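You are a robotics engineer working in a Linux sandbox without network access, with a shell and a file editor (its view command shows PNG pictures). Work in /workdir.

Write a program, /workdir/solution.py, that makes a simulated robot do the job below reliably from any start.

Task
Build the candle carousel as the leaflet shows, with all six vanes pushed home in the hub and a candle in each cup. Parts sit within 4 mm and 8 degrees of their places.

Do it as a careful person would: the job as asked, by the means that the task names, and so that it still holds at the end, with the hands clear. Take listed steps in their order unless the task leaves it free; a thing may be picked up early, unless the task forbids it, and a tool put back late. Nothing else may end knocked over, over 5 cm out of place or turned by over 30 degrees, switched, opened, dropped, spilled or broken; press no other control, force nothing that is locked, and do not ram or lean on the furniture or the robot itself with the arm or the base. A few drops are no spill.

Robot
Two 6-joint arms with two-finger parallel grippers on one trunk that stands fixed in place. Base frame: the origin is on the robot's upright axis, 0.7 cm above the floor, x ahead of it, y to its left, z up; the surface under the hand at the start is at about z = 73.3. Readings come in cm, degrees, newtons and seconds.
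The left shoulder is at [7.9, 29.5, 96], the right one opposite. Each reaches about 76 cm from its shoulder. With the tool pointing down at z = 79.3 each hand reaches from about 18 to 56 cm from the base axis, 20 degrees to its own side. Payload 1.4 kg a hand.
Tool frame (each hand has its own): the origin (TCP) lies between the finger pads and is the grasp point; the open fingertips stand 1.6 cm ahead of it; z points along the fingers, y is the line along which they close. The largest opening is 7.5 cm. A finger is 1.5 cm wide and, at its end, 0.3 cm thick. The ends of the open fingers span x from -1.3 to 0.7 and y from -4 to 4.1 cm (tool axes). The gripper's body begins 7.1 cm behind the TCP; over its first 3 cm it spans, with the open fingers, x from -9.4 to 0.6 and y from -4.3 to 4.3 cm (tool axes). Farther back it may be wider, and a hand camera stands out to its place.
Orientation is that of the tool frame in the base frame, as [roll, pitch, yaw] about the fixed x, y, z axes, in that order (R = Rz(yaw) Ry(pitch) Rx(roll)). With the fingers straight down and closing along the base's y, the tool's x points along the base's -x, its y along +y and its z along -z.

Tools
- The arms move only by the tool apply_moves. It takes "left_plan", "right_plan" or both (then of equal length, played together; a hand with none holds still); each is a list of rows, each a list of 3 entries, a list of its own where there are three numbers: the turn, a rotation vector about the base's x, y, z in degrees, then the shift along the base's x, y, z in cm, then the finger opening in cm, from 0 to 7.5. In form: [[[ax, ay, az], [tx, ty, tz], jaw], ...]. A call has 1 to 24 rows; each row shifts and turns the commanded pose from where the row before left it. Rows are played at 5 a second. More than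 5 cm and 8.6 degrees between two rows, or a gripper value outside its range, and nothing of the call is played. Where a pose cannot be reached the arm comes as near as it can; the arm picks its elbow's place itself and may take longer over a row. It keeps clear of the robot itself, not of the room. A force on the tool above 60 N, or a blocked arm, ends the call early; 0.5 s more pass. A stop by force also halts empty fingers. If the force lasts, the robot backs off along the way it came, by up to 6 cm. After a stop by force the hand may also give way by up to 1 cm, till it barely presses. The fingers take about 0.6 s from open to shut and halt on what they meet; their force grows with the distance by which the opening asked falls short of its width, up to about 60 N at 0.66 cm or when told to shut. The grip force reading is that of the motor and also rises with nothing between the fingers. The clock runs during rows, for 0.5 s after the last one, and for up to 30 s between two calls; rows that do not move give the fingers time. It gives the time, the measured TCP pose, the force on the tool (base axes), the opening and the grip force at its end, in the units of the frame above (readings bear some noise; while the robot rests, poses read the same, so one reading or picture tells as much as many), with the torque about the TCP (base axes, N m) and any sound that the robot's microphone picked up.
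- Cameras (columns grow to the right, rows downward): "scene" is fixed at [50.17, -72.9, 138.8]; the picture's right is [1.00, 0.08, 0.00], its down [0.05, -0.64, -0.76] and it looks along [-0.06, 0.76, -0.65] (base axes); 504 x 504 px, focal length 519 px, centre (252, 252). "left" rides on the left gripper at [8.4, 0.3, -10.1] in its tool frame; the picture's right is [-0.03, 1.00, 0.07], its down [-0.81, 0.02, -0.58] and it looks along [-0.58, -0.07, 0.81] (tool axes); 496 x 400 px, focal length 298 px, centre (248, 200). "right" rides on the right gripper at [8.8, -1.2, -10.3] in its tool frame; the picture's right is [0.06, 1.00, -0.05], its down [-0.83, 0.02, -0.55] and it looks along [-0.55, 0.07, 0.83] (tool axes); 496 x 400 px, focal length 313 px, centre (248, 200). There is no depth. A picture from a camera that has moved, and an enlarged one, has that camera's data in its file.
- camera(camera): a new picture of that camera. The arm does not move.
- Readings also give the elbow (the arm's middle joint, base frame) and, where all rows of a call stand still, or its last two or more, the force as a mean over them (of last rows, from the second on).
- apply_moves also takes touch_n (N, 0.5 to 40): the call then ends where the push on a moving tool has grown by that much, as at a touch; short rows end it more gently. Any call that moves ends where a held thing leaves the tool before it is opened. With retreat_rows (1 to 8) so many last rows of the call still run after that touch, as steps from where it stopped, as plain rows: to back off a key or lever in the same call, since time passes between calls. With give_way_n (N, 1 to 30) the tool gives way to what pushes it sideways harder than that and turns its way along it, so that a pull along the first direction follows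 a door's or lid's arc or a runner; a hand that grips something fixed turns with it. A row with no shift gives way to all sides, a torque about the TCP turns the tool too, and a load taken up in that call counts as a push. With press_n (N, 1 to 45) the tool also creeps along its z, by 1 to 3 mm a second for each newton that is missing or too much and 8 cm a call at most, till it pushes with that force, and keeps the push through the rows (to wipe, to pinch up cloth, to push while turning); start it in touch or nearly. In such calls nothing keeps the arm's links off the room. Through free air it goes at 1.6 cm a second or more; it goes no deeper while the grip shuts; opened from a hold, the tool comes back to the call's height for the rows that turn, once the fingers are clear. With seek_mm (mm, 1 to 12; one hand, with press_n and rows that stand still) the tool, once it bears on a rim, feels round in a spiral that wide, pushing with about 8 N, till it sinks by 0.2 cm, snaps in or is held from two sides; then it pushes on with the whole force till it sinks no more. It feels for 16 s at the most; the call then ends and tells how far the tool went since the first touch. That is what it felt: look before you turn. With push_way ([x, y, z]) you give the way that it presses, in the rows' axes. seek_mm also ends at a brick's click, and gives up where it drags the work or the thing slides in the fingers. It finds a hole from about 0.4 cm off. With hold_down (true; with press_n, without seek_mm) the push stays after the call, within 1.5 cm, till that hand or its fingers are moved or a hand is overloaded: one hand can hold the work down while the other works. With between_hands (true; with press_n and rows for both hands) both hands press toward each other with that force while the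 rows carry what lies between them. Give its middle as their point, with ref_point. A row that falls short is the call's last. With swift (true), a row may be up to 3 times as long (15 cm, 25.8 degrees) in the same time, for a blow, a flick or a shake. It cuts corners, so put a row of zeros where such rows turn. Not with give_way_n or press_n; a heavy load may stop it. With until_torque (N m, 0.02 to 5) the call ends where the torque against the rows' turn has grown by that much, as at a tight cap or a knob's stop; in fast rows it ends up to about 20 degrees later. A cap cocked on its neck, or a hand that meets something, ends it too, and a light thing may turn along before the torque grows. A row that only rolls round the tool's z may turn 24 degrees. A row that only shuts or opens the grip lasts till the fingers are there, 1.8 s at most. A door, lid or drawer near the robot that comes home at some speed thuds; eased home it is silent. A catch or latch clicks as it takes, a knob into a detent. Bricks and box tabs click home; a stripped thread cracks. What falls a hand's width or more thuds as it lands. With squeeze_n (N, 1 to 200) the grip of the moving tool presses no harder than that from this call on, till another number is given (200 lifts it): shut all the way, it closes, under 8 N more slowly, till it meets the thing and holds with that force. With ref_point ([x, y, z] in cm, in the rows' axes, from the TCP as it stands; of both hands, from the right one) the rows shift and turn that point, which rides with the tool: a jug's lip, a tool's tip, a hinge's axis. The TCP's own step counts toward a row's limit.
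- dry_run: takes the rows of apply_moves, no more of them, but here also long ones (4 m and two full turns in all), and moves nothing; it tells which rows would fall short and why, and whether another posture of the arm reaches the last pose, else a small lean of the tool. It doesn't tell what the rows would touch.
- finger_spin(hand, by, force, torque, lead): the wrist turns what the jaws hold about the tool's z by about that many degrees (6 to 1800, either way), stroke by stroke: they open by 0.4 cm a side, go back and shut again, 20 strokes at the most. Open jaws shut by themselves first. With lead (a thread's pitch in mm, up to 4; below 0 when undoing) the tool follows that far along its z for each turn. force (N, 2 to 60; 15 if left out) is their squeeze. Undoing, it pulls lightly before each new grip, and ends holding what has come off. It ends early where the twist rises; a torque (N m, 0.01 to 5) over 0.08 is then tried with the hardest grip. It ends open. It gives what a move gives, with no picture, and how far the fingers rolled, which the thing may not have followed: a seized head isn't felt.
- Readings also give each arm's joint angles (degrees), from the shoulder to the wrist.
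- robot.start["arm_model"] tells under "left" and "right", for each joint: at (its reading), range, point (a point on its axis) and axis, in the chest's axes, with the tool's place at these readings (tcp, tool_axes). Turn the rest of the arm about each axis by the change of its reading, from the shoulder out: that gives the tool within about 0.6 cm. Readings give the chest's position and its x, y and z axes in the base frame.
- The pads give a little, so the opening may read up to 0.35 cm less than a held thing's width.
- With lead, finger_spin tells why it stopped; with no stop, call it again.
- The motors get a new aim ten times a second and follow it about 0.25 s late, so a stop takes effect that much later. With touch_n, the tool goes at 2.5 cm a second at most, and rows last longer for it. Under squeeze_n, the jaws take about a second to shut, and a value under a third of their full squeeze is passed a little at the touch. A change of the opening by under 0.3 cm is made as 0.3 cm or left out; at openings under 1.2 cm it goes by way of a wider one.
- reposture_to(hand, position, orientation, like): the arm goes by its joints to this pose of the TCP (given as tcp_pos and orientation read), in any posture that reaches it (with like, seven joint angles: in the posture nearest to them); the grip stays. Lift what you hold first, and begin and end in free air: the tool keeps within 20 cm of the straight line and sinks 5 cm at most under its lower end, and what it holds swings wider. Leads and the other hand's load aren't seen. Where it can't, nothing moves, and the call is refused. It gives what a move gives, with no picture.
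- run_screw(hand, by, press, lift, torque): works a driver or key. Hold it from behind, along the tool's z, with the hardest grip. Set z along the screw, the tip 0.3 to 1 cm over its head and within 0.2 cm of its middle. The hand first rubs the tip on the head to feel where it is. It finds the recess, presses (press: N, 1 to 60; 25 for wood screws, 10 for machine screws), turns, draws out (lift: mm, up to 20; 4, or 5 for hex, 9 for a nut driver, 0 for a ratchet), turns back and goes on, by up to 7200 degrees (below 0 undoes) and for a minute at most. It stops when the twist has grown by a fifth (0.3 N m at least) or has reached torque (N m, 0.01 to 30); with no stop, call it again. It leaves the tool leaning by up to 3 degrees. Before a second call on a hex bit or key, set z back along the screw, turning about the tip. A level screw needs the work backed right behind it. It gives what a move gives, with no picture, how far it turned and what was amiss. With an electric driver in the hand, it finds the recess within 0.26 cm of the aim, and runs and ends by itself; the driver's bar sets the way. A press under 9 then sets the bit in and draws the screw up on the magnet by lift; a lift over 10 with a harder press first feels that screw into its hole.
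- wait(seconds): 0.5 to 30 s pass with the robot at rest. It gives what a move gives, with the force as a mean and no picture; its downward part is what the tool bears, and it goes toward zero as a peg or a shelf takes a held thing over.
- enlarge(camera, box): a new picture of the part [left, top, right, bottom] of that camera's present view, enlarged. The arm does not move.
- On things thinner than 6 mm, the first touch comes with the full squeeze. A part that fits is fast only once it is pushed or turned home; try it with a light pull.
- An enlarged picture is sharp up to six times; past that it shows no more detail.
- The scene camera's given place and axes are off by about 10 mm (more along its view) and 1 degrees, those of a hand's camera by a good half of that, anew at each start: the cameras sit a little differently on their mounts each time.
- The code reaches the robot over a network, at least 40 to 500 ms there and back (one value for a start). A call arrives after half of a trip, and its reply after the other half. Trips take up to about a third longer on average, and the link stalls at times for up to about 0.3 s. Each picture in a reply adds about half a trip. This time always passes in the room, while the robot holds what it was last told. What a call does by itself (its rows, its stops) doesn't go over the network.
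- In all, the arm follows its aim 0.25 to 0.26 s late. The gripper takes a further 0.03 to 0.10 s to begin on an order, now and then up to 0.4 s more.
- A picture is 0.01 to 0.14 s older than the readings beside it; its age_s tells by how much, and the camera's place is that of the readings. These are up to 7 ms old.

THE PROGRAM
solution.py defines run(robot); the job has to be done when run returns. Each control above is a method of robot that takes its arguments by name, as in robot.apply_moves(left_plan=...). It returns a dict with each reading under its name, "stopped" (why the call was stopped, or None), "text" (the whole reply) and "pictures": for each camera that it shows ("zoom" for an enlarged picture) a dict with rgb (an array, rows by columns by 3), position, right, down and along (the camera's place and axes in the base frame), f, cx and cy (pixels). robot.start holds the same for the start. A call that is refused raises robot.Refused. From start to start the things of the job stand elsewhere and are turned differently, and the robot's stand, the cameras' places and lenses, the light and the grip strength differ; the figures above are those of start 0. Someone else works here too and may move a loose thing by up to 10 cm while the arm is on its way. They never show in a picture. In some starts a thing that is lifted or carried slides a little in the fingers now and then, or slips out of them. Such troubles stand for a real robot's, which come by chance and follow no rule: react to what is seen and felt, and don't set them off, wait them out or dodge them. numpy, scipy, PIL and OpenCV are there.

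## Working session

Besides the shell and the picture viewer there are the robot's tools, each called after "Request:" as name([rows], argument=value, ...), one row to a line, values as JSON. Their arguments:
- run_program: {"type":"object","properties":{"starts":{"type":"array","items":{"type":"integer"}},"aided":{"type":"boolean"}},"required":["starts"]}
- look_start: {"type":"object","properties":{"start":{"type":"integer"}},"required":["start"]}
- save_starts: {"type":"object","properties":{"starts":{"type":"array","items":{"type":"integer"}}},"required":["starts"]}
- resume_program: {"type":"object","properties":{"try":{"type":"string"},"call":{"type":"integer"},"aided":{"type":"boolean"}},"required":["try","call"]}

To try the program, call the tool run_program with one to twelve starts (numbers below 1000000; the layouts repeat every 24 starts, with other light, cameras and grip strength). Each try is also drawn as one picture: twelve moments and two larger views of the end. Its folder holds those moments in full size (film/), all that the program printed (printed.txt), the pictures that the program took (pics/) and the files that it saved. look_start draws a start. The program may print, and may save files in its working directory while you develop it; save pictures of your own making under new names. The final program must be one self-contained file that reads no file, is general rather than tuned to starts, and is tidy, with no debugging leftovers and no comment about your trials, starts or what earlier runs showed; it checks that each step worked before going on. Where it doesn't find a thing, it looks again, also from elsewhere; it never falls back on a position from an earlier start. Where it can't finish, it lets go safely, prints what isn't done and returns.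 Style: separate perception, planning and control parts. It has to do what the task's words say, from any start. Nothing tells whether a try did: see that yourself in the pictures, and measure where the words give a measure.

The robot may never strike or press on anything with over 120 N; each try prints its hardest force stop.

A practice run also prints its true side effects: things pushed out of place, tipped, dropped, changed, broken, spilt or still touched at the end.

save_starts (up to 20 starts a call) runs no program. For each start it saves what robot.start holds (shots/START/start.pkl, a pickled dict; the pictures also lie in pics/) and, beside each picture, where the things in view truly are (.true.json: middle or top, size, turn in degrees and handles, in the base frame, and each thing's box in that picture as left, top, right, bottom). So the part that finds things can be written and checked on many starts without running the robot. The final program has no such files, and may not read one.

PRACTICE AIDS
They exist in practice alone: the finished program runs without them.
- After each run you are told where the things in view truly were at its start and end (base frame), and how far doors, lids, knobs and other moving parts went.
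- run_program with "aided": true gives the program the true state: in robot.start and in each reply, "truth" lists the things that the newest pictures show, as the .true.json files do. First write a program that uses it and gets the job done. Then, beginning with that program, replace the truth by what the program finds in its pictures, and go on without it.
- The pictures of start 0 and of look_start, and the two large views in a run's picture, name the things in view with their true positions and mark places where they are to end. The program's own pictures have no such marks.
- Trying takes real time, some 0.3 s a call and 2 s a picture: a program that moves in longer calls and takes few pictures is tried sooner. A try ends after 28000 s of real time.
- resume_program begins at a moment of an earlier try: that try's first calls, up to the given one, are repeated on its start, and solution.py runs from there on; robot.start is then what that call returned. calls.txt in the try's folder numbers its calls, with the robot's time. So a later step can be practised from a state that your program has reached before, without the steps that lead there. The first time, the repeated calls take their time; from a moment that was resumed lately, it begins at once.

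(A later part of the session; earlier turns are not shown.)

```bash
cd /workdir; cat src/f_belief.py src/g_world.py src/e_fit.py
```

```text
class Frame:
    """A camera, a tool or a part, placed in its parent's frame."""

    def __init__(self, kind, parent, local):
        self.kind, self.parent, self.local = kind, parent, local
        self.slot = None
        self.astray = False

    @property
    def pose(self):
        return self.parent.pose @ self.local if self.parent else self.local

    def slopes(self):
        """The nudge of the local pose for each of this frame's unknowns."""
        return np.eye(6)

    def correct(self, step):
        self.local = nudge(self.local, step)


class Linkage(Frame):
    """An arm's end; its unknowns are the offsets of the joints' readings."""

    def __init__(self, parent, kinematics, q):
        super().__init__("linkage", parent, kinematics.forward(q))
        self.kinematics, self.q, self.offsets = kinematics, q, np.zeros(6)

    def slopes(self):
        return self.kinematics.jacobian(self.q + self.offsets)

    def correct(self, step):
        self.offsets = self.offsets + step
        self.local = self.kinematics.forward(self.q + self.offsets)


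class Belief:
    """A Kalman filter over the kit's size and the poses of all frames."""

    def __init__(self):
        self.scale = 1.0
        self.spread = np.array([[0.03**2]])
        self.frames = []

    def add(self, frame, doubt):
        frame.slot = slice(len(self.spread), len(self.spread) + 6)
        self.spread = np.pad(self.spread, (0, 6))
        self.frames.append(frame)
        self.loosen(frame, doubt)
        return frame

    def remove(self, frame):
        self.spread = np.delete(np.delete(self.spread, frame.slot, 0), frame.slot, 1)
        self.frames.remove(frame)
        for i, each in enumerate(self.frames):
            each.slot = slice(1 + 6 * i, 7 + 6 * i)

    def loosen(self, frame, doubt, about=None):
        """Add doubt in the parent's axes, for shifts and for turns about a point of the parent."""
        root = carry(np.zeros(3) if about is None else frame.local[:3, 3] - about) * doubt
        self.spread[frame.slot, frame.slot] += root @ root.T

    def fade(self, frame, local, doubt, keep=0.0):
        """Draw a frame toward the given local pose, keeping a share of what was known."""
        frame.local = between(local, frame.local, keep)
        self.spread[frame.slot] *= keep
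        self.spread[:, frame.slot] *= keep
        self.loosen(frame, np.sqrt(1 - keep**2) * np.array(doubt))

    def slopes(self, frame, seen_from):
        """Slopes, against all unknowns, of a frame's nudge in another's axes and of the size."""
        slopes = np.zeros((7, len(self.spread)))
        slopes[6, 0] = frame.kind != "tool"
        point, axes = frame.pose[:3, 3], seen_from.pose[:3, :3]
        for link, sign in ((frame, 1), (seen_from, -1)):
            while link:
                outer = link.parent.pose[:3, :3] if link.parent else np.eye(3)
                restate = carry((point - link.pose[:3, 3]) @ outer, axes.T @ outer)
                slopes[:6, link.slot] += sign * restate @ link.slopes()
                link = link.parent
        return slopes

    def relation(self, frame, seen_from):
        """A frame's pose in another frame, and the spread of that pose and of its size."""
        slopes = self.slopes(frame, seen_from)
        return inverse(seen_from.pose) @ frame.pose, slopes @ self.spread @ slopes.T

    def attach(self, frame, parent):
        """From now on the frame moves with the new parent."""
        change = np.eye(len(self.spread))
        change[frame.slot] = self.slopes(frame, parent)[:6]
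        self.spread = change @ self.spread @ change.T
        frame.local, frame.parent = inverse(parent.pose) @ frame.pose, parent

    def absorb(self, frame, seen_from, information, pull, noise=0):
        """Take in a finding on a frame's pose in another frame, given in information form;
        `noise` is the spread of further errors that the finding knows nothing of."""
        slopes = self.slopes(frame, seen_from)
        shared = self.spread @ slopes.T
        gain = shared @ np.linalg.inv(np.eye(7) + information @ (slopes @ shared + noise))
        step = gain @ pull
        spread = self.spread - gain @ information @ shared.T
        self.spread = (spread + spread.T) / 2
        self.scale += step[0]
        for each in self.frames:
            each.correct(step[each.slot])


class Arm:
    """What is known of one arm: its readings, its frames and the room that it takes up."""

    SIGNS = {"left": (-1, 1, 1, 1, 1, -1), "right": (1, 1, 1, 1, -1, 1)}
    PLAY = np.array([0.15, 0.09, 0.03, 0, 0, 0])
    STIFFNESS = np.array([8000, 8000, 8000, 1000, 1000, 700]) * np.radians(1)**2
    SAG = (0.1, 0.1, 0.1, 0.25, 0.25, 0.25)

    def __init__(self, side, start, belief):
        self.side, self.belief = side, belief
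        self.kinematics = Kinematics(start["arm_model"][side], np.array(start["chest position"]))
        self.q, self.opening = self._joints(start), start[f"{side}_grip_width"]
        self.outward = np.sign(self.kinematics.shoulder[1])
        self.flex = np.zeros(6)
        self.grasp = None
        stand = belief.add(Frame("stand", None, pose()), (0.7, 0.7, 0.7, 0.2, 0.2, 0))
        self.linkage = belief.add(Linkage(stand, self.kinematics, self.q), (1, 2, 2, 3, 2, 3))
        self.tool = belief.add(Frame("tool", self.linkage, pose()), self.SAG)
        told = Rotation.from_euler("xyz", start[f"{side}_orientation"], degrees=True).as_matrix()
        mount = inverse(pose(told, start[f"{side}_tcp_pos"])) @ camera_pose(start["pictures"][side])
        self.camera = belief.add(Frame(side, self.tool, mount), (0.7, 0.7, 0.7, 0.5, 0.5, 0.5))

    def _joints(self, reply):
        angles = np.array(reply[f"{self.side}_joint angles"])[[0, 1, 3, 4, 5, 6]]
        return (angles - (0, 0, 0, 0, 90, 0)) * self.SIGNS[self.side]

    def read(self, reply):
        q = self._joints(reply)
        self.belief.fade(self.tool, pose(), self.SAG, np.exp(-0.03 - length(q - self.q) / 50))
        self.q, self.opening = q, reply[f"{self.side}_grip_width"]
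        self.linkage.q = np.clip(self.linkage.q, q - self.flex - self.PLAY, q - self.flex + self.PLAY)
        self.linkage.correct(0)

    def tool_at(self, q):
        """Where the tool truly is at the given readings."""
        link = self.linkage
        return link.parent.pose @ self.kinematics.forward(q + link.offsets) @ self.tool.local

    def joints_for(self, tool):
        """The readings at which the tool truly has the given pose."""
        link = self.linkage
        ideal = inverse(link.parent.pose) @ tool @ inverse(self.tool.local)
        return self.kinematics.solve(ideal) - link.offsets

    def room(self, q):
        """Degrees left before a joint's limit or the stretched elbow."""
        room = self.kinematics.room(q)
        return np.minimum(room.min(-1), (room[..., 2] - 8) / 2)

    def awkwardness(self, q):
        """A cost for each posture, infinite where it is out of reach."""
        room = self.room(q)
        cost = (np.maximum(14 - room, 0) / 7)**2 + (q[..., 4] / 70)**2 + (q[..., 5] / 150)**2
        cost += (np.maximum(48 - q[..., 2], 0) / 10)**2  # a nearly straight arm is hard to steer
        return np.where(room > 3, cost, np.inf)

    def bearing(self, point):
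        return heading(point - self.kinematics.shoulder)

    def hand(self, opening):
        """Balls (centre and radius) that stand for the gripper and its camera."""
        eye = self.camera.local[:3, 3]
        stalk = [(*at, 1.0) for at in spaced((0, 0, -11), eye, 2)]
        return np.vstack([hand_balls(round(opening, 1)), (*eye + (0.6, 0, -0.8), 1.8), *stalk])

    def balls(self, q, opening):
        """Centres and radii of balls that stand for the whole arm."""
        hand = self.hand(opening)
        joints = self.kinematics.chain(q + self.linkage.offsets)
        links = [b + (a - b) * share for a, b, count in zip(joints, joints[1:], (7, 1, 7, 2, 1))
                 for share in np.arange(count) / count]
        centres = [apply(self.tool_at(q), hand[:, :3]),
                   apply(self.linkage.parent.pose, np.stack(links, -2))]
        return np.concatenate(centres, -2), np.r_[hand[:, 3], np.full(len(links), 4.5)]

    def guard(self, q):
        """Centres and radii of the zones that the robot itself keeps free of the other arm."""
        _, elbow, _, pitch, wrist, motor, tool = self.kinematics.chain(q)
        hand = apply(tool, [self.camera.local[:3, 3], (-4.4, 0, -10)])
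        links = np.stack([elbow, (elbow + pitch) / 2, pitch, wrist, motor], -2)
        return np.concatenate([links, hand], -2), np.array([7, 7, 7.8, 5, 4.5, 2.5, 4.5])


def deflection(arm, q, point, force):
    """How far each joint must be led, in degrees, for a point of the tool to exert a force."""
    return arm.kinematics.jacobian(q + arm.linkage.offsets, point)[:3].T @ force / arm.STIFFNESS


def spacing(centres, radii, other_centres, other_radii):
    """The least gap between two sets of balls."""
    distances = length(centres[..., :, None, :] - other_centres[..., None, :, :])
    return (distances - radii[:, None] - other_radii).min((-2, -1))


class World:
    """The arms, the fixed camera, the board and the parts whose places are known."""

    def __init__(self, start):
        self.belief = Belief()
        self.arms = [Arm(side, start, self.belief) for side in ("left", "right")]
        self.overview = self.belief.add(
            Frame("scene", None, camera_pose(start["pictures"]["scene"])), (1.3, 1.3, 1.8, 1, 1, 1))
        self.board = self.base = None
        self.parts = []
        self.tried = []

    @property
    def scale(self):
        return self.belief.scale

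    def other(self, arm):
        return self.arms[arm is self.arms[0]]

    def of_kind(self, kind):
        return [part for part in self.parts if part.kind == kind]

    def the(self, kind):
        return self.of_kind(kind)[0]

    def loose(self, kind=None):
        """The parts that lie about."""
        return [part for part in self.parts
                if part.parent is self.board and part is not self.base and kind in (None, part.kind)]

    def forget(self, part):
        for child in [other for other in self.parts if other.parent is part]:
            self.forget(child)
        self.parts.remove(part)
        self.belief.remove(part)

    def held_by(self, arm):
        return next((part for part in self.parts if part.parent is arm.tool), None)

    def model(self, frame):
        """The shape of a part or a tool, and its size."""
        for arm in self.arms:
            if frame is arm.tool:
                return hand_shape(round(arm.opening, 1)), 1.0
        return SHAPES[frame.kind], self.scale

    def points(self, frame, points):
        """Points of the unit-sized model, in the room."""
        return apply(frame.pose, self.model(frame)[1] * np.asarray(points))

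    def middle(self, part):
        return self.points(part, SHAPES[part.kind].middle)

    def from_board(self, points):
        """The distance of points from the board and all that is fixed, negative inside."""
        on_board = apply(inverse(self.board.pose), points)
        return self.scale * SHAPES["board"].distance(on_board / self.scale)

    def rules_out(self, part):
        """Whether a part would lie off the table, or within a cup, whose rim looks like a candle."""
        on_board, on_base = (apply(inverse(frame.pose), self.middle(part)) / self.scale
                             for frame in (self.board, self.base))
        in_cup = length((on_base - CUPS)[:, :2]).min() < 1.5 and on_base[2] < CUP_TOP + 0.6
        return in_cup or on_board[1] < TABLE_EDGE

    def screens(self, frame, spot, eyes):
        """For each eye, whether a part or a tool stands between it and a spot, or nearly so."""
        (shape, scale), inward = self.model(frame), inverse(frame.pose)
        return shape.hides(apply(inward, eyes) / scale, apply(inward, spot) / scale, 0.6)


@dataclass
class Fit:
    """Where a shape lies before a camera, and how well the picture bears that out."""
    relative: np.ndarray
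    information: np.ndarray
    pull: np.ndarray
    quality: float
    wholeness: float
    support: int
    surprise: float

    @property
    def merit(self):
        return self.quality * min(1.0, 0.8 + self.support / 300) - 0.004 * self.surprise

    @property
    def credit(self):
        """A stricter merit, for fits that come out of a wide search."""
        return min(self.merit, self.wholeness)


def all_round(scores, normals):
    """A mean of scores along an outline that is high only if it is so on every side."""
    weights = np.maximum(level(np.arange(0, 360, 60))[:, :2] @ normals.T, 0)**4 + 0.01
    return np.prod((weights / weights.sum(1, keepdims=True)) @ scores, 0)**(1 / 6)


class Matcher:
    """Aligns a shape's outline with the edges of a view.

    The seven unknowns are a nudge of the pose, in camera axes, and the change of size.
    `hidden` tells which points, in camera coordinates, other things cover."""

    def __init__(self, view, shape, relative, scale, spread, hidden=None):
        self.view, self.shape, self.hidden = view, shape, hidden
        self.relative, self.scale = relative, scale
        self.spread = spread + 1e-8 * np.eye(7)
        self.stiffness = np.linalg.inv(self.spread)

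    def visible(self, change, most):
        """The part of the shape's outline that the view should show."""
        relative, scale = nudge(self.relative, change[:6]), self.scale + change[6]
        outline = self.shape.outline(inverse(relative)[:3, 3] / scale)
        points = apply(relative, scale * outline[0])
        keep = np.flatnonzero(self.view.shows(self.view.pixels(points)) & (points[:, 2] > 2))
        keep = keep[::len(keep) // (2 * most) + 1]
        if self.hidden and len(keep):
            keep = keep[~self.hidden(points[keep])]
        return [column[keep[::len(keep) // most + 1]] for column in outline]

    def trace(self, change, outline):
        """Outline pixels, their normals, paints, depths and slopes against the unknowns."""
        relative, scale = nudge(self.relative, change[:6]), self.scale + change[6]
        arms, along, outward = (column @ relative[:3, :3].T for column in outline[:3])
        points = scale * arms + relative[:3, 3]
        pixels = self.view.pixels(points)
        normals = unit(self.view.pixels(points + 0.01 * along) - pixels)[:, ::-1] * (1, -1)
        normals[np.sum(normals * (self.view.pixels(points + 0.01 * outward) - pixels), 1) < 0] *= -1
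        depth = points[:, 2:]
        slope = np.c_[normals, -np.sum(normals * points[:, :2] / depth, 1)] * self.view.f / depth
        slopes = np.c_[slope, np.radians(np.cross(scale * arms, slope)), np.sum(slope * arms, 1)]
        return pixels, normals, outline[3] * outward.any(1), depth[:, 0], slopes

    def slides(self, change, count):
        """Starting values that slide the whole outline onto strong edges."""
        pixels, normals, paint, depth, _ = self.trace(change, self.visible(change, 120))
        if len(pixels) < 12:
            return []
        f, relative = self.view.f, nudge(self.relative, change[:6])
        ray = self.view.rays(pixels).mean(0)
        slope = np.c_[np.eye(2), -ray[:2]] * f / depth.mean()
        arm = ray * depth.mean() - relative[:3, 3]
        slopes = np.c_[slope, np.radians(np.cross(arm, slope)), slope @ arm / self.scale]
        spread = slopes @ self.spread @ slopes.T + np.eye(2)
        reach = np.minimum(3.5 * np.sqrt(np.diag(spread)), 130)
        if reach.max() < 6:
            return [change]
        step = max(1.5, reach.max() / 40)
        grid = np.stack(np.meshgrid(*(np.arange(-r, r, step) for r in reach)), -1)
        shifts = grid.reshape(-1, 2)
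        score = self.view.likeness(pixels[:, None] + shifts, normals[:, None], paint[:, None])
        score = cv2.GaussianBlur(score.mean(0).reshape(grid.shape[:2]), (0, 0), 1.0)
        peak = (score == cv2.dilate(score, np.ones((5, 5)))).ravel()
        weighted = shifts @ np.linalg.inv(spread)
        score = score.ravel() * peak * np.exp(-0.02 * np.sum(weighted * shifts, 1))
        best = [i for i in np.argsort(-score)[:count] if score[i] > 0.6 * score.max()]
        return [change + self.spread @ slopes.T @ weighted[i] for i in best] + [change]

    def refine(self, change, blurs):
        outline = self.visible(change, 150)
        for blur in (*blurs, 2, 1.3):
            if blur == 2:
                outline = self.visible(change, 400)
            pixels, normals, paint, depth, slopes = self.trace(change, outline)
            if len(pixels) < 12:
                return None
            offsets, strength = self.view.edges_near(pixels, normals, paint, int(2.5 * blur) + 2)
            noise = np.maximum(0.4 * blur, 0.012 * self.view.f / depth)
            trust = min(1.0, 80 / len(pixels)) / noise**2
            # Blur makes a whole outline look a little swollen or shrunk; that is allowed for.
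            swelling = (paint != PLAIN) * (0.4 + 0.008 * self.view.f / depth)
            expected = np.zeros((len(pixels), 1))
            for width in (blur, blur, 0.8 * blur, 0.7 * blur):
                pull = strength * np.exp(-0.5 * ((offsets - expected) / width)**2)
                chosen, weights = offsets[np.arange(len(pixels)), pull.argmax(1)], pull.max(1) * trust
                swollen = weights * swelling / (1 + weights @ swelling**2)
                weighted = slopes.T * weights - np.outer(slopes.T @ (weights * swelling), swollen)
                information = weighted @ slopes
                step = np.linalg.solve(information + self.stiffness,
                                       weighted @ chosen - self.stiffness @ change)
                expected = (slopes @ step + swelling * (swollen @ (chosen - slopes @ step)))[:, None]
            change = change + step
        near = np.abs(offsets - expected) < np.maximum(1.2, 3 * noise)[:, None]
        found = np.minimum((strength * near).max(1) / 0.35, 1)
        return Fit(nudge(self.relative, change[:6]), information,
                   (information + self.stiffness) @ change, found.mean(), all_round(found, normals),
                   len(pixels), change @ self.stiffness @ change)

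    def best(self, good=0.8):
        """The best fit, or None if too little is in view."""
        fits = []
        for change in self.slides(np.zeros(7), 3):
            for blurs in ((3,), (14, 8, 5, 3)):
                if max((fit.merit for fit in fits), default=0) < good:
                    fits += filter(None, [self.refine(change, blurs)])
        return max(fits, key=lambda fit: fit.merit, default=None)

    def scores(self, shifts):
        """How well the outline matches the picture after each of many shifts in space."""
        outline = self.visible(np.zeros(7), 60)
        if len(outline[0]) < 12:
            return np.zeros(len(shifts))
        _, normals, paint, _, _ = self.trace(np.zeros(7), outline)
        points = np.float32(apply(self.relative, self.scale * outline[0]))[:, None]
        return np.concatenate([
            all_round(self.view.likeness(self.view.pixels(points + some), normals[:, None],
                                         paint[:, None]), normals)
            for some in np.array_split(np.float32(shifts), len(shifts) // 5000 + 1)])
```

```bash
cd /workdir; cat src/i_tasks.py
```

```text
def spins(axis, step):
    return np.array([turn(angle * axis) for angle in range(0, 360, step)])


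# The turns of a part that leave it just as well in its seat.
ROUND = spins(Z, 12)
SYMMETRIES = {"turntable": ROUND, "candle": ROUND, "post": ROUND, "hub": ROUND,
              "bridge": spins(Z, 180), "vane": spins(X, 180)}


@dataclass(eq=False)
class Seat:
    """Where a part belongs, at unit size: its pose on the host, how deep it goes in, the way in
    (in the part's axes), the kind of part that locks it there, and how far it can sway."""
    kind: str
    host: str
    local: np.ndarray
    depth: float
    way: np.ndarray
    lock: str = None
    sway: float = 0.03
    part: Frame = None
    presses: int = 0
    done: bool = False

    def home(self, world):
        return world.the(self.host).pose @ pose(self.local[:3, :3], world.scale * self.local[:3, 3])

    def direction(self, world):
        return self.home(world)[:3, :3] @ self.way

    def nearest(self, world, place):
        """Of the equally good poses in the seat, the one turned least from the given pose."""
        symmetries = SYMMETRIES[self.kind]
        homes = self.home(world) @ symmetries
        home = homes[length(rotvec(inverse(homes) @ place)).argmin()]
        return spun_like(home, place) if symmetries is ROUND else home

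    def errors(self, world, part):
        """How far a part is short of home, how far beside the way in, and how far askew."""
        error, way = gap(part.pose, self.nearest(world, part.pose)), self.direction(world)
        return np.array([error[:3] @ way, length(np.cross(error[:3], way)), length(error[3:])])

    def engages(self, world, part):
        return np.all(np.abs(self.errors(world, part)) < (min(self.depth, 1.3) - 0.2, 1.2, 15))

    def holds(self, world):
        return np.all(self.errors(world, self.part) < (0.3, 0.3 + 2 * self.sway, 7))

    def judge(self, world):
        """Note whether the part is home; one that yields to no more pressing is left as it is."""
        self.done = self.holds(world) or (self.presses > 2 and self.engages(world, self.part))

    def vacate(self):
        self.part, self.presses, self.done = None, 0, False

    def confine(self, world):
        """Take into the estimate that a part in the seat can only slide along its way in."""
        host, way = world.the(self.host), self.local[:3, :3] @ self.way
        across = np.eye(3) - np.outer(way, way)
        weights = block_diag(across / self.sway, across / 2.5)
        slopes = weights @ np.c_[np.eye(6), np.r_[-self.local[:3, 3], 0, 0, 0]]
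        error = gap(*inverse(host.pose) @ [self.part.pose, self.nearest(world, self.part.pose)])
        world.belief.absorb(self.part, host, slopes.T @ slopes, slopes.T @ weights @ error)


def leaflet():
    """The seats in the order of the leaflet."""
    foot = PLATE_TOP - POST_SHOULDERS[0]
    return [
        Seat("turntable", "base", shift(z=TURNTABLE_REST), PIN_TOP - TURNTABLE_REST, -Z, "bridge"),
        *(Seat("candle", "base", shift(*cup + CUP_FLOOR * Z), CUP_TOP - CUP_FLOOR, -Z)
          for cup in CUPS[[3, 1, 2, 0]]),
        *(Seat("post", "base", shift(x, 0, foot), POST_SHOULDERS[0], -Z, "bridge")
          for x in (POST_SPACING, -POST_SPACING)),
        Seat("bridge", "base", shift(z=foot + POST_SHOULDERS[1]), 5.5, -Z, "hub", 0.4),
        Seat("hub", "turntable", shift(z=SHAFT_TOP - HUB_BORE), HUB_BORE, -Z, "vane"),
        *(Seat("vane", "hub", side @ shift(HUB_FLAT - TENON, 0, HUB_THICKNESS / 2), TENON, -X)
          for side in spins(Z, 60)),
    ]


@dataclass(eq=False)
class Hold:
    """A way to pinch a part: the spot, the width there, how far the fingertips may reach past it,
    and the tool's least, best and greatest tilt. Unless `facing` turns it, the tool comes from
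    above and closes along y. A hold with `sides` of its own is not fit for seating the part."""
    spot: tuple
    width: float
    depths: tuple
    tilts: tuple
    cost: float = 0.0
    facing: np.ndarray = None
    sides: np.ndarray = None

    def grasps(self, kind, scale, plays=(2.2,)):
        least, best, most = self.tilts
        for depth, tilt in itertools.product(self.depths, range(least, most + 1, 5)):
            pinch = np.array([0.1 - 0.36 * depth, 0, 1.68 - 0.93 * depth])
            local = (SYMMETRIES[kind] if self.sides is None else self.sides) @ (
                pose(self.facing, scale * np.array(self.spot)) @ pointing(0, 0, tilt) @ shift(*-pinch))
            cost = (self.cost + min(((tilt - best) / 30)**2, abs(tilt - best) / 30)
                    + 4 * (max(self.depths) - depth))
            for play in plays:
                yield Grasp(self, local, pinch, scale * self.width, play, cost + 2 * (2.2 / play - 1))


@dataclass(eq=False)
class Grasp:
    """The tool's pose in a part's frame (a stack of poses until one is chosen), the pinched point
    of the tool, the width there, and by how much more the fingers are open before."""
    hold: Hold
    local: np.ndarray
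    pinch: np.ndarray
    width: float
    play: float
    cost: float

    @property
    def opening(self):
        return min(self.width + self.play, 7.5)


LOW = (0.2, 0.45, 0.9)
HOLDS = {
    "turntable": [Hold((0, 0, 15), 0.56, (1.2,), (-10, 20, 90)),
                  Hold((0, 0, 9), 1.44, (1.2,), (-110, 20, 110), 1)],
    "candle": [Hold((0, 0, 3.3), 1.74, (0.6, 1.2), (-60, 20, 70)),
               Hold((0, 0, 4.2), 1.74, (0.7,), (-70, 20, 70), 1.5),
               Hold((0, 0, 1), 1.74, (0.6,), (90, 180, 270), sides=ROUND)],
    "post": [Hold((0, 0, 13), 1.64, (0.6, 1.2), (-10, 20, 90)),
             Hold((0, 0, 8), 1.6, (0.6, 1.2), (-100, 20, 100), 2)],
    "bridge": [*(Hold((x, 0, 0.55), 2.49, LOW[:2], (-10, 20, 45), cost)
                 for x, cost in ((0, 0), (-3.5, 1), (3.5, 2))),
               *(Hold((x, -0.4, 0.55), 1.15, (1.2,), (-20, 10, 40), 0, rot(90 * X) @ rot(yaw * Z))
                 for x in (-3.3, 3.3) for yaw in (0, 180))],
    "hub": [Hold((0, 0, 3.83), 1.56, (0.7,), (-100, 20, 100)),
            Hold((0, 0, 1.13), 5, (1.2,), (-180, 180, 180), 1, rot(30 * Z), spins(Z, 60))],
    "vane": [Hold((9.4, 0, 0), 0.12, (1.2,), (5, 15, 25), 0, rot(117 * X) @ rot(90 * Y)),
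             *(Hold((x, 0, 0), 1.25, LOW, tilts, cost, rot(yaw * Z), spins(X, 15))
               for x, yaw, tilts, cost in (
                   (2.3, 180, (-25, 5, 60), 0), (1.8, 180, (-25, 5, 45), 0.4),
                   (2.75, 180, (-25, 0, 60), 1), (3.2, 180, (-25, 0, 60), 5),
                   (2.3, 0, (10, 15, 60), 0.5), (1.8, 0, (-10, 15, 60), 0.8),
                   (2.75, 0, (30, 30, 60), 1)))],
}
# The mounted hub is steadied by two of its flats, between the vanes and near their plane.
STEADYING = Hold(1.05 * level(210) + 1.58 * Z, 5, (0.3,), (65, 65, 65), 0, rot(30 * Z), spins(Z, 60))
STROKES = (-14, 76)  # how far that hand can turn it in one go, backward and forward
RELAY_COST, STAGING_COST, CLEARING_COST = 4.0, 7.0, 30.0


def staleness(world, tools):
    """A cost for tool poses like those that were already tried in vain for the present step."""
    cost = np.zeros(len(tools))
    for tried in world.tried:
        change = inverse(tried) @ tools
        cost += 2 * np.exp(-(length(change[:, :3, 3]) / 4)**2 - (length(rotvec(change)) / 25)**2)
    return cost


def overhead(tools):
    """The direction nearest to straight up that lies between the fingers."""
    return unit(Z - tools[..., 2, 1:2] * tools[..., :3, 1])


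def plan_pick(space, part, grasp):
    """The cost of picking a part up with one of a stack of grasps, and the best of them."""
    world, arm, tools = space.world, space.arm, part.pose @ grasp.local
    cost = 12 * tools[:, 2, 1]**2 + arm.awkwardness(arm.joints_for(shift(z=5) @ tools)) / 4
    cost = np.where(cost < 5, cost + staleness(world, tools), np.inf)
    cost -= 15 * np.minimum(world.from_board(apply(tools, hand_balls(0)[:20, :3])).min(1), 0)
    fingers = hand_balls(round(grasp.opening, 1))
    beside_rests = (world.from_board(apply(tools, fingers[:, :3]) + 0.5 * Z) - fingers[:, 3]).min(1)
    cost += (5 + 8 * len(world.tried)) * np.maximum(0.5 - beside_rests, 0)
    if part.kind == "vane":
        cost += 8 * (grasp.local[:, 1, 1] * grasp.local[:, 2, 1])**2  # across the stem's corners
    strain = np.zeros(len(tools))
    for height in (0, 2.5, 5, 9):
        usable, above = np.isfinite(cost + strain), tools.copy()
        above[:, :3, 3] += height * overhead(tools)
        strain[usable] = np.maximum(strain[usable], space.strain(above[usable], -0.2) / (1 + height / 5))
    cost += strain
    return cost.min(), replace(grasp, local=grasp.local[cost.argmin()])


def plan_home(world, arm, part, grasp, seat):
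    """The cost of seating a part from above with a grasp, and the part's best pose in the seat."""
    space = Space(world, arm, grasp.width + 1.2, None, [part])
    homes = seat.home(world) @ SYMMETRIES[part.kind]
    tools, cost = homes @ grasp.local, np.zeros(len(homes))
    least = 0.2 if part.parent is arm.tool else 0.6
    for stage in (shift(z=seat.depth + 1.5) @ tools, tools, tools @ shift(z=-4)):
        usable = np.isfinite(cost)
        cost[usable] = np.maximum(cost[usable], 1.5 * space.strain(stage[usable], least))
    return cost.min(), homes[(cost + staleness(world, tools)).argmin()]


@dataclass
class Station:
    """Tool poses for pushing a vane in: where its hand waits, and where the other holds the hub;
    and the heading of the socket between them."""
    standby: np.ndarray
    steady: np.ndarray
    facing: float


def plan_station(world, arm, grasp):
    """The cost of pushing a vane home with a grasp, and the station at which both arms' joints
    give least under that push."""
    holder, centre = world.other(arm), world.the("hub").pose[:3, 3]
    steadying = next(STEADYING.grasps("hub", world.scale)).local[0 if arm.outward < 0 else -1]
    socket = world.scale * np.array([HUB_FLAT, 0, HUB_THICKNESS / 2])
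    best = np.inf, None
    for facing, twin in itertools.product(arm.outward * np.arange(90, 166, 5), SYMMETRIES["vane"]):
        hub = pose(rot(facing * Z), centre)
        pushing, steady = hub @ shift(*socket) @ twin @ grasp.local, hub @ steadying
        standby, cost = shift(*4 * level(facing) + 5 * Z) @ pushing, 0.0
        for each, tool in ((arm, pushing), (arm, standby), (holder, steady)):
            q = each.joints_for(tool)
            give = deflection(each, q, apply(inverse(tool) @ hub, socket), 40 * level(facing))
            cost += each.awkwardness(q) / 2 + (np.abs(give).max() / 20)**4
        approaches = [turn(holder.outward * angle * Z, centre) @ steady @ shift(z=-5) for angle in STROKES]
        cost += holder.awkwardness(holder.joints_for(np.array(approaches))).max() / 2
        cost += 0.3 * (pushing[2, 0] < 0)
        if cost < best[0]:
            best = cost, Station(standby, steady, facing)
    return best


def plan_stroke(world, holder, station, seats):
    """The grasp on the hub and the turn toward the station that bring one of the seats round to
    it, or else nearer; and that seat, if any."""
    hub, grasp = world.the("hub"), next(STEADYING.grasps("hub", world.scale))
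    strokes = []
    for local in grasp.local:
        angle = wrap(heading(station.steady[:3, 1]) - heading((hub.pose @ local)[:3, 1]))
        if STROKES[0] < -holder.outward * angle < STROKES[1]:
            come = [seat for seat in seats
                    if abs(wrap(heading(-seat.direction(world)) + angle - station.facing)) < 20]
            strokes.append((replace(grasp, local=local), angle, next(iter(come), None)))
    return min(strokes, key=lambda stroke: abs(stroke[1]) if stroke[2] else 360 - abs(stroke[1]))


def plan_meeting(world, giver, part, given, grasp, margin):
    """Where one hand, holding a part as `given`, can pass it to the other with a margin between
    them: the giver's posture and the taker's grasp, or None."""
    taker, height = world.other(giver), world.board.pose[2, 3]
    sides = grasp.local[::len(grasp.local) // 10 + 1]
    own, other = giver.hand(given.opening), taker.hand(grasp.opening)
    sides = sides[spacing(apply(given.local, own[:, :3]), own[:, 3],
                          apply(sides, other[:, :3]), other[:, 3]) > margin]
    if not len(sides):
        return None
    places = np.array([shift(*at) for at in block((28, 36, 44), range(-24, 25, 12), (13, 22, 32))])
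    tools = np.vstack(places[:, None] @ [
        pointing(height * Z, -giver.outward * yaw, tilt) @ turn(spin * Z)
        for yaw, tilt, spin in block(range(0, 121, 30), (15, 35, 55, 80), range(0, 360, 20))])
    q = giver.joints_for(tools)
    tools, q = tools[giver.room(q) > 10], q[giver.room(q) > 10]
    p, back = (taker.joints_for(tools[:, None] @ inverse(given.local) @ sides @ shift(z=-step))
               for step in (0, 5))
    cost = giver.awkwardness(q) + travel(q - giver.q) / 40 + (tools[:, 2, 3] - height) / 15
    cost = (cost + staleness(world, tools))[:, None] + np.maximum(taker.awkwardness(p), taker.awkwardness(back))
    cost += travel(p - taker.q) / 40
    order = np.argsort(cost.ravel())[:min(np.isfinite(cost).sum(), 1500)]
    i, k = np.unravel_index(order, cost.shape)
    apart = np.flatnonzero(spacing(*giver.guard(q[i]), *taker.guard(p[i, k])) > 3.5)
    spaces = Space(world, giver, given.opening, None), Space(world, taker, grasp.opening, None, [part])
    for n in apart[:300]:
        postures = q[i[n], None], np.array([p[i[n], k[n]], back[i[n], k[n]]])
        if all(space.clearance(some).min() > 2 for space, some in zip(spaces, postures)):
            return q[i[n]], replace(grasp, local=sides[k[n]])
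    return None


@dataclass
class Fetch:
    """Which hand takes which part how, and the grasps with which the other is to take it over.
    A staged part is only put down: where the other hand reaches it, or out of the way."""
    cost: float
    part: Frame
    arm: Arm
    grasp: Grasp
    relay: Grasp = None
    staged: bool = False


def cheapest(options):
    """The best plan. Each option yields ever higher bounds on its cost, and at last its plan."""
    queue = [(next(option), n, option) for n, option in enumerate(options)]
    heapq.heapify(queue)
    while queue and np.isfinite(queue[0][0]):
        _, n, option = queue[0]
        outcome = next(option)
        if not np.isscalar(outcome):
            return outcome
        heapq.heapreplace(queue, (outcome, n, option))
    return None


def plan_fetch(world, parts, seat):
    """The cheapest way to get one of the parts into a hand that can seat it, or None."""
    vanes = seat.kind == "vane"
    spaces = cache(lambda arm, opening: Space(world, arm, opening, None))
    picks = cache(lambda arm, part, grasp: plan_pick(spaces(arm, grasp.opening), part, grasp))
    urgency = cache(lambda part: vanes * overhang(world, part.pose[:3, 3]))

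    def seating(arm, part, grasp):
        if vanes:
            return plan_station(world, arm, grasp)[0]
        return plan_home(world, arm, part, grasp, seat)[0]

    @cache
    def taking_over(arm, grasp):
        return seating(arm, parts[0], replace(grasp, local=grasp.local[0]))

    def option(part, arm, grasp, relay):
        held = part.parent is arm.tool
        cost = grasp.cost + (RELAY_COST + relay.cost if relay else 0) - urgency(part)
        yield cost
        if relay:
            cost += taking_over(world.other(arm), relay)
            yield cost
        if not held:
            more, grasp = picks(arm, part, grasp)
            cost += more
            yield cost
        if not relay:
            cost += seating(arm, part, grasp)
        elif not plan_meeting(world, arm, part, grasp, relay, 1.0):
            yield cost + 3
            cost += 3 if plan_meeting(world, arm, part, grasp, relay, 0.3) else np.inf
        yield cost
        yield Fetch(cost, part, arm, grasp, relay)

    def moving(part, arm, grasp, cost):
        # A post is put down lying, which takes a grasp from its side.
        cost += grasp.cost + 10 * (part.kind == "post") * abs(grasp.local[0, 2, 2])
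        yield cost
        more, grasp = picks(arm, part, grasp)
        yield cost + more
        yield Fetch(cost + more, part, arm, grasp, staged=True)

    def staging(part, arm, grasp):
        cost = STAGING_COST * (2 if vanes else 1) - urgency(part)
        yield cost
        yield from moving(part, arm, grasp,
                          cost + min(taking_over(world.other(arm), relay) for relay in relays))

    starts = [(part, arm, replace(arm.grasp, local=inverse(part.local)))
              for part in parts for arm in world.arms if part.parent is arm.tool]
    starts = starts or [start for part in parts for start in pickings(world, part)]
    relays = [grasp for hold in HOLDS[seat.kind] if hold.sides is None and not seat.part
              for grasp in hold.grasps(seat.kind, world.scale) if grasp.cost < 3]
    options = [option(part, arm, grasp, relay) for part, arm, grasp in starts
               for relay in relays + [None] * (grasp.hold.sides is None)]
    options += [staging(part, arm, grasp) for part, arm, grasp in starts
                if part.parent is world.board
                and (vanes or remoteness(world.other(arm), world.middle(part)) > 3)]
    for part, other in itertools.product(parts, world.loose()):
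        apart = length((world.middle(part) - world.middle(other))[:2])
        if part.parent is world.board and other not in parts and apart < 10:
            options += [moving(*start, CLEARING_COST + apart) for start in pickings(world, other)]
    return cheapest(options)


def pickings(world, part):
    """All ways for either arm to take hold of a part that lies about."""
    return [(part, arm, grasp) for hold in HOLDS[part.kind]
            for grasp in hold.grasps(part.kind, world.scale, (2.2, 1.3, 0.7)) for arm in world.arms]


def remoteness(arm, points):
    """By how much points on the board lie beyond an arm's easy reach."""
    return np.maximum(length((points - arm.kinematics.shoulder)[..., :2]) - 52, 0)


def overhang(world, points):
    """How much mounted vanes will hinder a hand at points on the board."""
    return 2.5 * np.maximum(25 - length((points - world.base.pose[:3, 3])[..., :2]), 0)


def plan_rest(world, arm, part):
    """A tool pose that sets a held part on a free place of the board, where it is easily taken."""
    space, shape = Space(world, arm, arm.opening + 1.5, None), SHAPES[part.kind]
    spots = apply(world.board.pose, block(range(-32, 33, 3), (-14, -10, -6, -2), (0.1,)))
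    unfit = np.maximum(shape.radius + 3 - space.tree.query(spots)[0], 0) + remoteness(arm, spots) / 2
    unfit += (overhang(world, spots) if part.kind == "vane" else remoteness(world.other(arm), spots)) / 2
    twins = SYMMETRIES[part.kind][::len(SYMMETRIES[part.kind]) // 8 + 1]
    tools, costs = [], []
    for yaw, lean in block(range(0, 360, 30), (0, -25, -45, 90)):
        rotation = rot(yaw * Z) @ rot((lean + 90 * (part.kind == "post")) * Y)
        foot = world.scale * np.r_[(rotation @ shape.middle)[:2], (shape.corners @ rotation[2]).min()]
        for twin, n in itertools.product(twins, np.argsort(unfit)[:10]):
            tools.append(pose(rotation, spots[n] - foot) @ twin @ inverse(part.local))
            costs.append(abs(lean) / 5 + unfit[n])
    costs += space.strain(np.array(tools), 0.3)
    if not np.isfinite(costs.min()):
        raise Trouble(f"there is no place to put the {part.kind} down")
    return tools[costs.argmin()]
```

```bash
cd /workdir; cat tools/dev.py | head -150; cat tools/common.py; cat exp/whole.py; cat tools/mk.sh
```

```text
# dev harness: exec'd after the sources inside module 'sol'
import pickle, time, os, sys, traceback
np.set_printoptions(precision=2,suppress=True,linewidth=220)
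def draw(eyes,view,camera,parts=None,colour=(0,255,0),im=None):
    w=eyes.world
    if im is None: im=np.ascontiguousarray(view.rgb[:,:,::-1])
    for p in (w.parts if parts is None else parts):
        sh,sc=(SHAPES[p.kind],w.scale) if p.kind!='tool' else (hand_shape([a for a in w.arms if a.tool is p][0].opening),1)
        m=Matcher(view,sh,inverse(camera.pose)@p.pose,sc,np.eye(7),eyes.cover(camera,p) if p.kind!='tool' else None)
        o=m.visible(np.zeros(7),250)
        if len(o[0]):
            for u,v in np.round(m.trace(np.zeros(7),o)[0]).astype(int): im[v,u]=colour
    return im
def kind_of(name): return name.split()[-1]

LOG=open('log.txt','w',buffering=1); T0=time.time(); os.makedirs('o',exist_ok=True); os.makedirs('ck',exist_ok=True)
class G: credits=[]; dump=0.62; fit=None; n=0; truth=None; last=None; view=None; job=None; wait=0; saved=0; width={}; mock=None
def log(*a): print('%d %ds'%(G.n,time.time()-T0),*a,file=LOG)
class Proxy:
    def __init__(s,r): s.__dict__['r']=r
    def __reduce__(s): return (getproxy,())
    def __getattr__(s,k):
        v=getattr(s.r,k)
        if k in('start','Refused'): return v
        def f(**kw):
            t=time.time(); r=v(**kw); G.n+=1; G.wait+=time.time()-t
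            if r.get('truth'):
                G.truth=[t for t in G.truth or [] if not any(u['name']==t['name'] and length(np.subtract(u['centre'],t['centre']))<1 for u in r['truth'])]+r['truth']
            if k=='dry_run' and 'short' in r['text']: log('  TEXT dry',r['text'])
            if k=='apply_moves':
                G.last=r
                extra=[l for l in r['text'].split('\n') if l and not l.startswith(('time','left_','right_','chest','left joints','right joints','stops so far'))]
                if extra or r['stopped']: log('  TEXT',r['stopped'],extra)
            return r
        return f
def getproxy(): return G.proxy
def hook(cls,name):
    def deco(f):
        old=getattr(cls,name) if isinstance(cls,type) else cls[name]
        new=lambda *a,**k: f(old,*a,**k)
        setattr(cls,name,new) if isinstance(cls,type) else cls.__setitem__(name,new)
    return deco
def flush():
    if G.view: cv2.imwrite('o/%04d_%s.jpg'%tuple(G.view[:2]),G.view[3],[1,88]); G.view=None
@hook(Matcher,'best')
def _(old,s,*a,**k):
    G.fit=old(s,*a,**k); G.prior=s.relative; G.credits=G.credits[-9:]+[round(float(G.fit.credit),2) if G.fit else 0]; return G.fit
@hook(Eyes,'match')
def _(old,s,view,cam,part,*a,**k):
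    pk=None if G.mock else pickle.dumps((s.world,cam,part)); G.fit=None
    r=old(s,view,cam,part,*a,**k); f=G.fit
    if f and f.support>=25 and (f.merit<G.dump and (part.kind=='tool' or f.relative[2,3]<30)): pickle.dump((pk,dict(png=cv2.imencode('.png',view.rgb)[1],f=view.f,cx=view.centre[0]+.5,cy=view.centre[1]+.5)),open('ck/m%04d_%s.pkl'%(G.n,part.kind),'wb'))
    if not G.view or G.view[2] is not view: flush(); G.view=[G.n,cam.kind,view,np.ascontiguousarray(view.rgb[:,:,::-1])]
    draw(s,view,cam,[part],(0,255,0) if r else (255,0,255),G.view[3])
    if f: log('    see',cam.kind,part.kind,r,'q%.2f n%d s%.0f'%(f.quality,f.support,f.surprise),gap(G.prior,f.relative))
    return r
@hook(Eyes,'discover')
def _(old,s,view,cam,*a,**k):
    pickle.dump((s.world,dict(rgb=view.rgb,f=view.f,cx=view.centre[0]+.5,cy=view.centre[1]+.5),cam,a,k),open('ck/disc%04d.pkl'%G.n,'wb'))
    r=old(s,view,cam,*a,**k); log('discover',cam.kind,len(s.world.parts),'missing',[k for k in LOOKS for _ in range(LOOKS[k].count-len(s.world.of_kind(k)))]); return r
@hook(Eyes,'locate_camera')
def _(old,s,arm,views):
    m=arm.camera.local; r=old(s,arm,views); log('mount',arm.side,gap(m,arm.camera.local),'q%.2f'%G.fit.quality); return r
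@hook(Servo,'steer')
def _(old,s,goal,point,w,*a,**k):
    e=lambda: gap(s.arm.tool.pose@shift(*point),goal@shift(*point)); e0=e(); n=G.n; r=old(s,goal,point,w,*a,**k)
    log('   steer',G.n-n,r,'%.1f->%.1f'%(length(w@e0),length(w@e())),e()); return r
@hook(Servo,'glide')
def _(old,s,qs,*a,**k):
    r=old(s,qs,*a,**k); log('   glide',s.arm.side,len(qs),s.arm.tool.pose[:3,3],'q',s.arm.q.round(),'err',qs[-1]-s.arm.q); return r
@hook(Servo,'grip')
def _(old,s,o,**k):
    r=old(s,o,**k); log('   grip',round(o,2),s.arm.opening,G.last[s.arm.side+'_grasp_force']); return r
@hook(Hands,'close_on')
def _(old,s,arm,part,g,*a,**k):
    G.width[arm]=g.width; T=part.pose@g.local; log(' TAKE',arm.side,part.kind,s.world.middle(part),'cost %.1f'%g.cost,'tilt %.0f'%angle_between(T[:3,2],-Z),'yaw %.0f'%(heading(T[:3,1])-90),np.array(g.hold.spot),g.pinch); return old(s,arm,part,g,*a,**k)
@hook(globals(),'plan_fetch')
def _(old,*a):
    t=time.time(); r=old(*a); log(' PLAN %.1f'%r.cost,r.arm.side,'relay',r.relay and r.relay.hold.spot,('S'+r.part.kind[0])*r.staged+'%.1fs'%(time.time()-t)) if r else log(' PLAN none'); return r
@hook(Eyes,'regain')
def _(old,s,view,cam,part,*a,**k):
    f=G.fit; p=part.pose; r=old(s,view,cam,part,*a,**k); log('    regain',cam.kind,part.kind,r,'from %.2f'%f.merit if f else '',gap(p,part.pose) if r else ''); G.fit=G.fit if r else f; return r
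@hook(Eyes,'vet')
def _(old,s,cam,part):
    G.fit=None; r=old(s,cam,part); log('    vet',cam.kind,part.kind,part in s.world.parts,'lying'*bool(abs(part.pose[2,2])<.5),G.credits[-2:]); return r
@hook(World,'forget')
def _(old,s,part):
    log('  FORGET',part.kind,s.middle(part)); return old(s,part)
@hook(Job,'step')
def _(old,s):
    seat=s.next_seat(); checkpoint(s,'before '+(seat.kind if seat else 'end'))
    try: return old(s)
    except Trouble as t: log('TROUBLE',t,[f.name for f in traceback.extract_tb(t.__traceback__) if f.name!='_']); raise
@hook(Job,'take_stock')
def _(old,s,thorough):
    checkpoint(s,'stock')
    try: return old(s,thorough)
    except Trouble as t: log('TROUBLE',t,[f.name for f in traceback.extract_tb(t.__traceback__) if f.name!='_']); raise
def whole(robot,resume=None,stock=False):
    j=begin(robot,resume)
    if not resume: j.wake(); j.survey(); truth_check(j)
    if stock: j.take_stock(False)
    j.build(); j.withdraw(); u=[s.kind for s in j.seats if not s.done]; log('RESULT',u or 'built'); print(u or 'built')
def report(s,what,part,h):
    log('  *',part.kind,what,gap(h,part.pose),'base',s.world.base.local[:2,3],'F',G.last['left_ft_force'],G.last['right_ft_force'])
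Hands.report=report
Frame.astray=False; Arm.flex=np.zeros(6); Arm.grasp=None; Job.vane_force=8; Job.straightenings=0
def checkpoint(job,tag,extra=None):
    if G.mock: return log('CHECKPOINT',tag)
    for e in job.eyes.lenses.values(): e.__dict__.pop('halved',None)
    lenses=job.eyes.lenses; job.eyes.lenses={k:dict(rgb=v.rgb,f=v.f,cx=v.centre[0]+.5,cy=v.centre[1]+.5) for k,v in lenses.items()}
    pickle.dump((job,extra),open('ck/%04d.pkl'%G.n,'wb')); job.eyes.lenses=lenses; log('CHECKPOINT',tag,'scale %.4f'%job.world.scale)
def truth_check(job):
    out=[]
    for p in job.world.parts:
        c=[np.array(x['centre'])-job.world.middle(p) for x in G.truth or [] if kind_of(x['name'])==p.kind]
        if c: out.append('%s%s'%(p.kind[:2],min(c,key=length).round(1)))
    log('truth-est',' '.join(out))
def begin(robot,resume=None):
    G.proxy=Proxy(robot)
    if resume:
        G.job,extra=pickle.load(open('/workdir/runs/%s/ck/%04d.pkl'%resume,'rb')); G.n=resume[1]
        G.job.eyes.lenses={k:View(v) for k,v in G.job.eyes.lenses.items()}; G.extra=extra
        for a in G.job.world.arms: a.outward=np.sign(a.kinematics.shoulder[1])
        G.job.world.__dict__.setdefault('tried',[])
        for a,b in zip(G.job.seats,leaflet()): a.lock,a.sway=b.lock,b.sway
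        G.last={'left_ft_force':0,'right_ft_force':0}
    else: G.job=Job(G.proxy)
    return G.job
def devrun(robot):
    try: experiment(robot)
    except Exception: log(traceback.format_exc()); print(traceback.format_exc()[-300:])
    flush(); log('END cpu %.0f wait %.0f'%(time.process_time(),G.wait))
import glob,sys,pickle,json,time
for _f in sorted(glob.glob('/workdir/src/*.py')): exec(compile(open(_f).read(),_f,'exec'))
sys.path.insert(0,'/workdir/tools'); from mont import mont
np.set_printoptions(precision=2,suppress=True,linewidth=200)
exec(open('/workdir/tools/draw.py').read())

import types
_m=types.ModuleType('sol'); _m.__dict__.update(globals()); _m.getproxy=lambda: None; sys.modules['sol']=_m
def load(run,call=None):
    f='/workdir/runs/%s/ck/%04d.pkl'%(run,call) if call is not None else sorted(glob.glob('/workdir/runs/%s/ck/0*.pkl'%run))[0]
    j=pickle.load(open(f,'rb'))[0]; j.eyes.lenses={k:View(v) for k,v in j.eyes.lenses.items()}; return j
def loadm(f):
    pk,v=pickle.load(open(f,'rb')); w,cam,part=pickle.loads(pk); v['rgb']=cv2.imdecode(v['png'],1); e=Eyes.__new__(Eyes); e.world=w
    return e,View(v),cam,part
def loadd(f):
    w,v,cam,a,k=pickle.load(open(f,'rb')); e=Eyes.__new__(Eyes); e.world=w
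    return e,View(v),cam
def experiment(robot):
    whole(robot)
#!/bin/bash
# usage: mk.sh watchdog_seconds experiment.py  -> dev solution.py
cd /workdir; mkdir -p build; f=build/sol_$(date +%H%M%S).py
cat src/*.py tools/dev.py $2 > $f; python -m py_compile $f || exit 1
(echo "WATCH=$1"; cat tools/watchdog.py; cat <<F
import os,sys,types
os.environ['OMP_NUM_THREADS']=os.environ['OPENBLAS_NUM_THREADS']='1'
m=types.ModuleType('sol'); sys.modules['sol']=m
exec(compile($(python -c "print(repr(open('$f').read()))"),'/workdir/$f','exec'),m.__dict__)
run=m.devrun
F
) > solution.py
cp $f build/last.py
```

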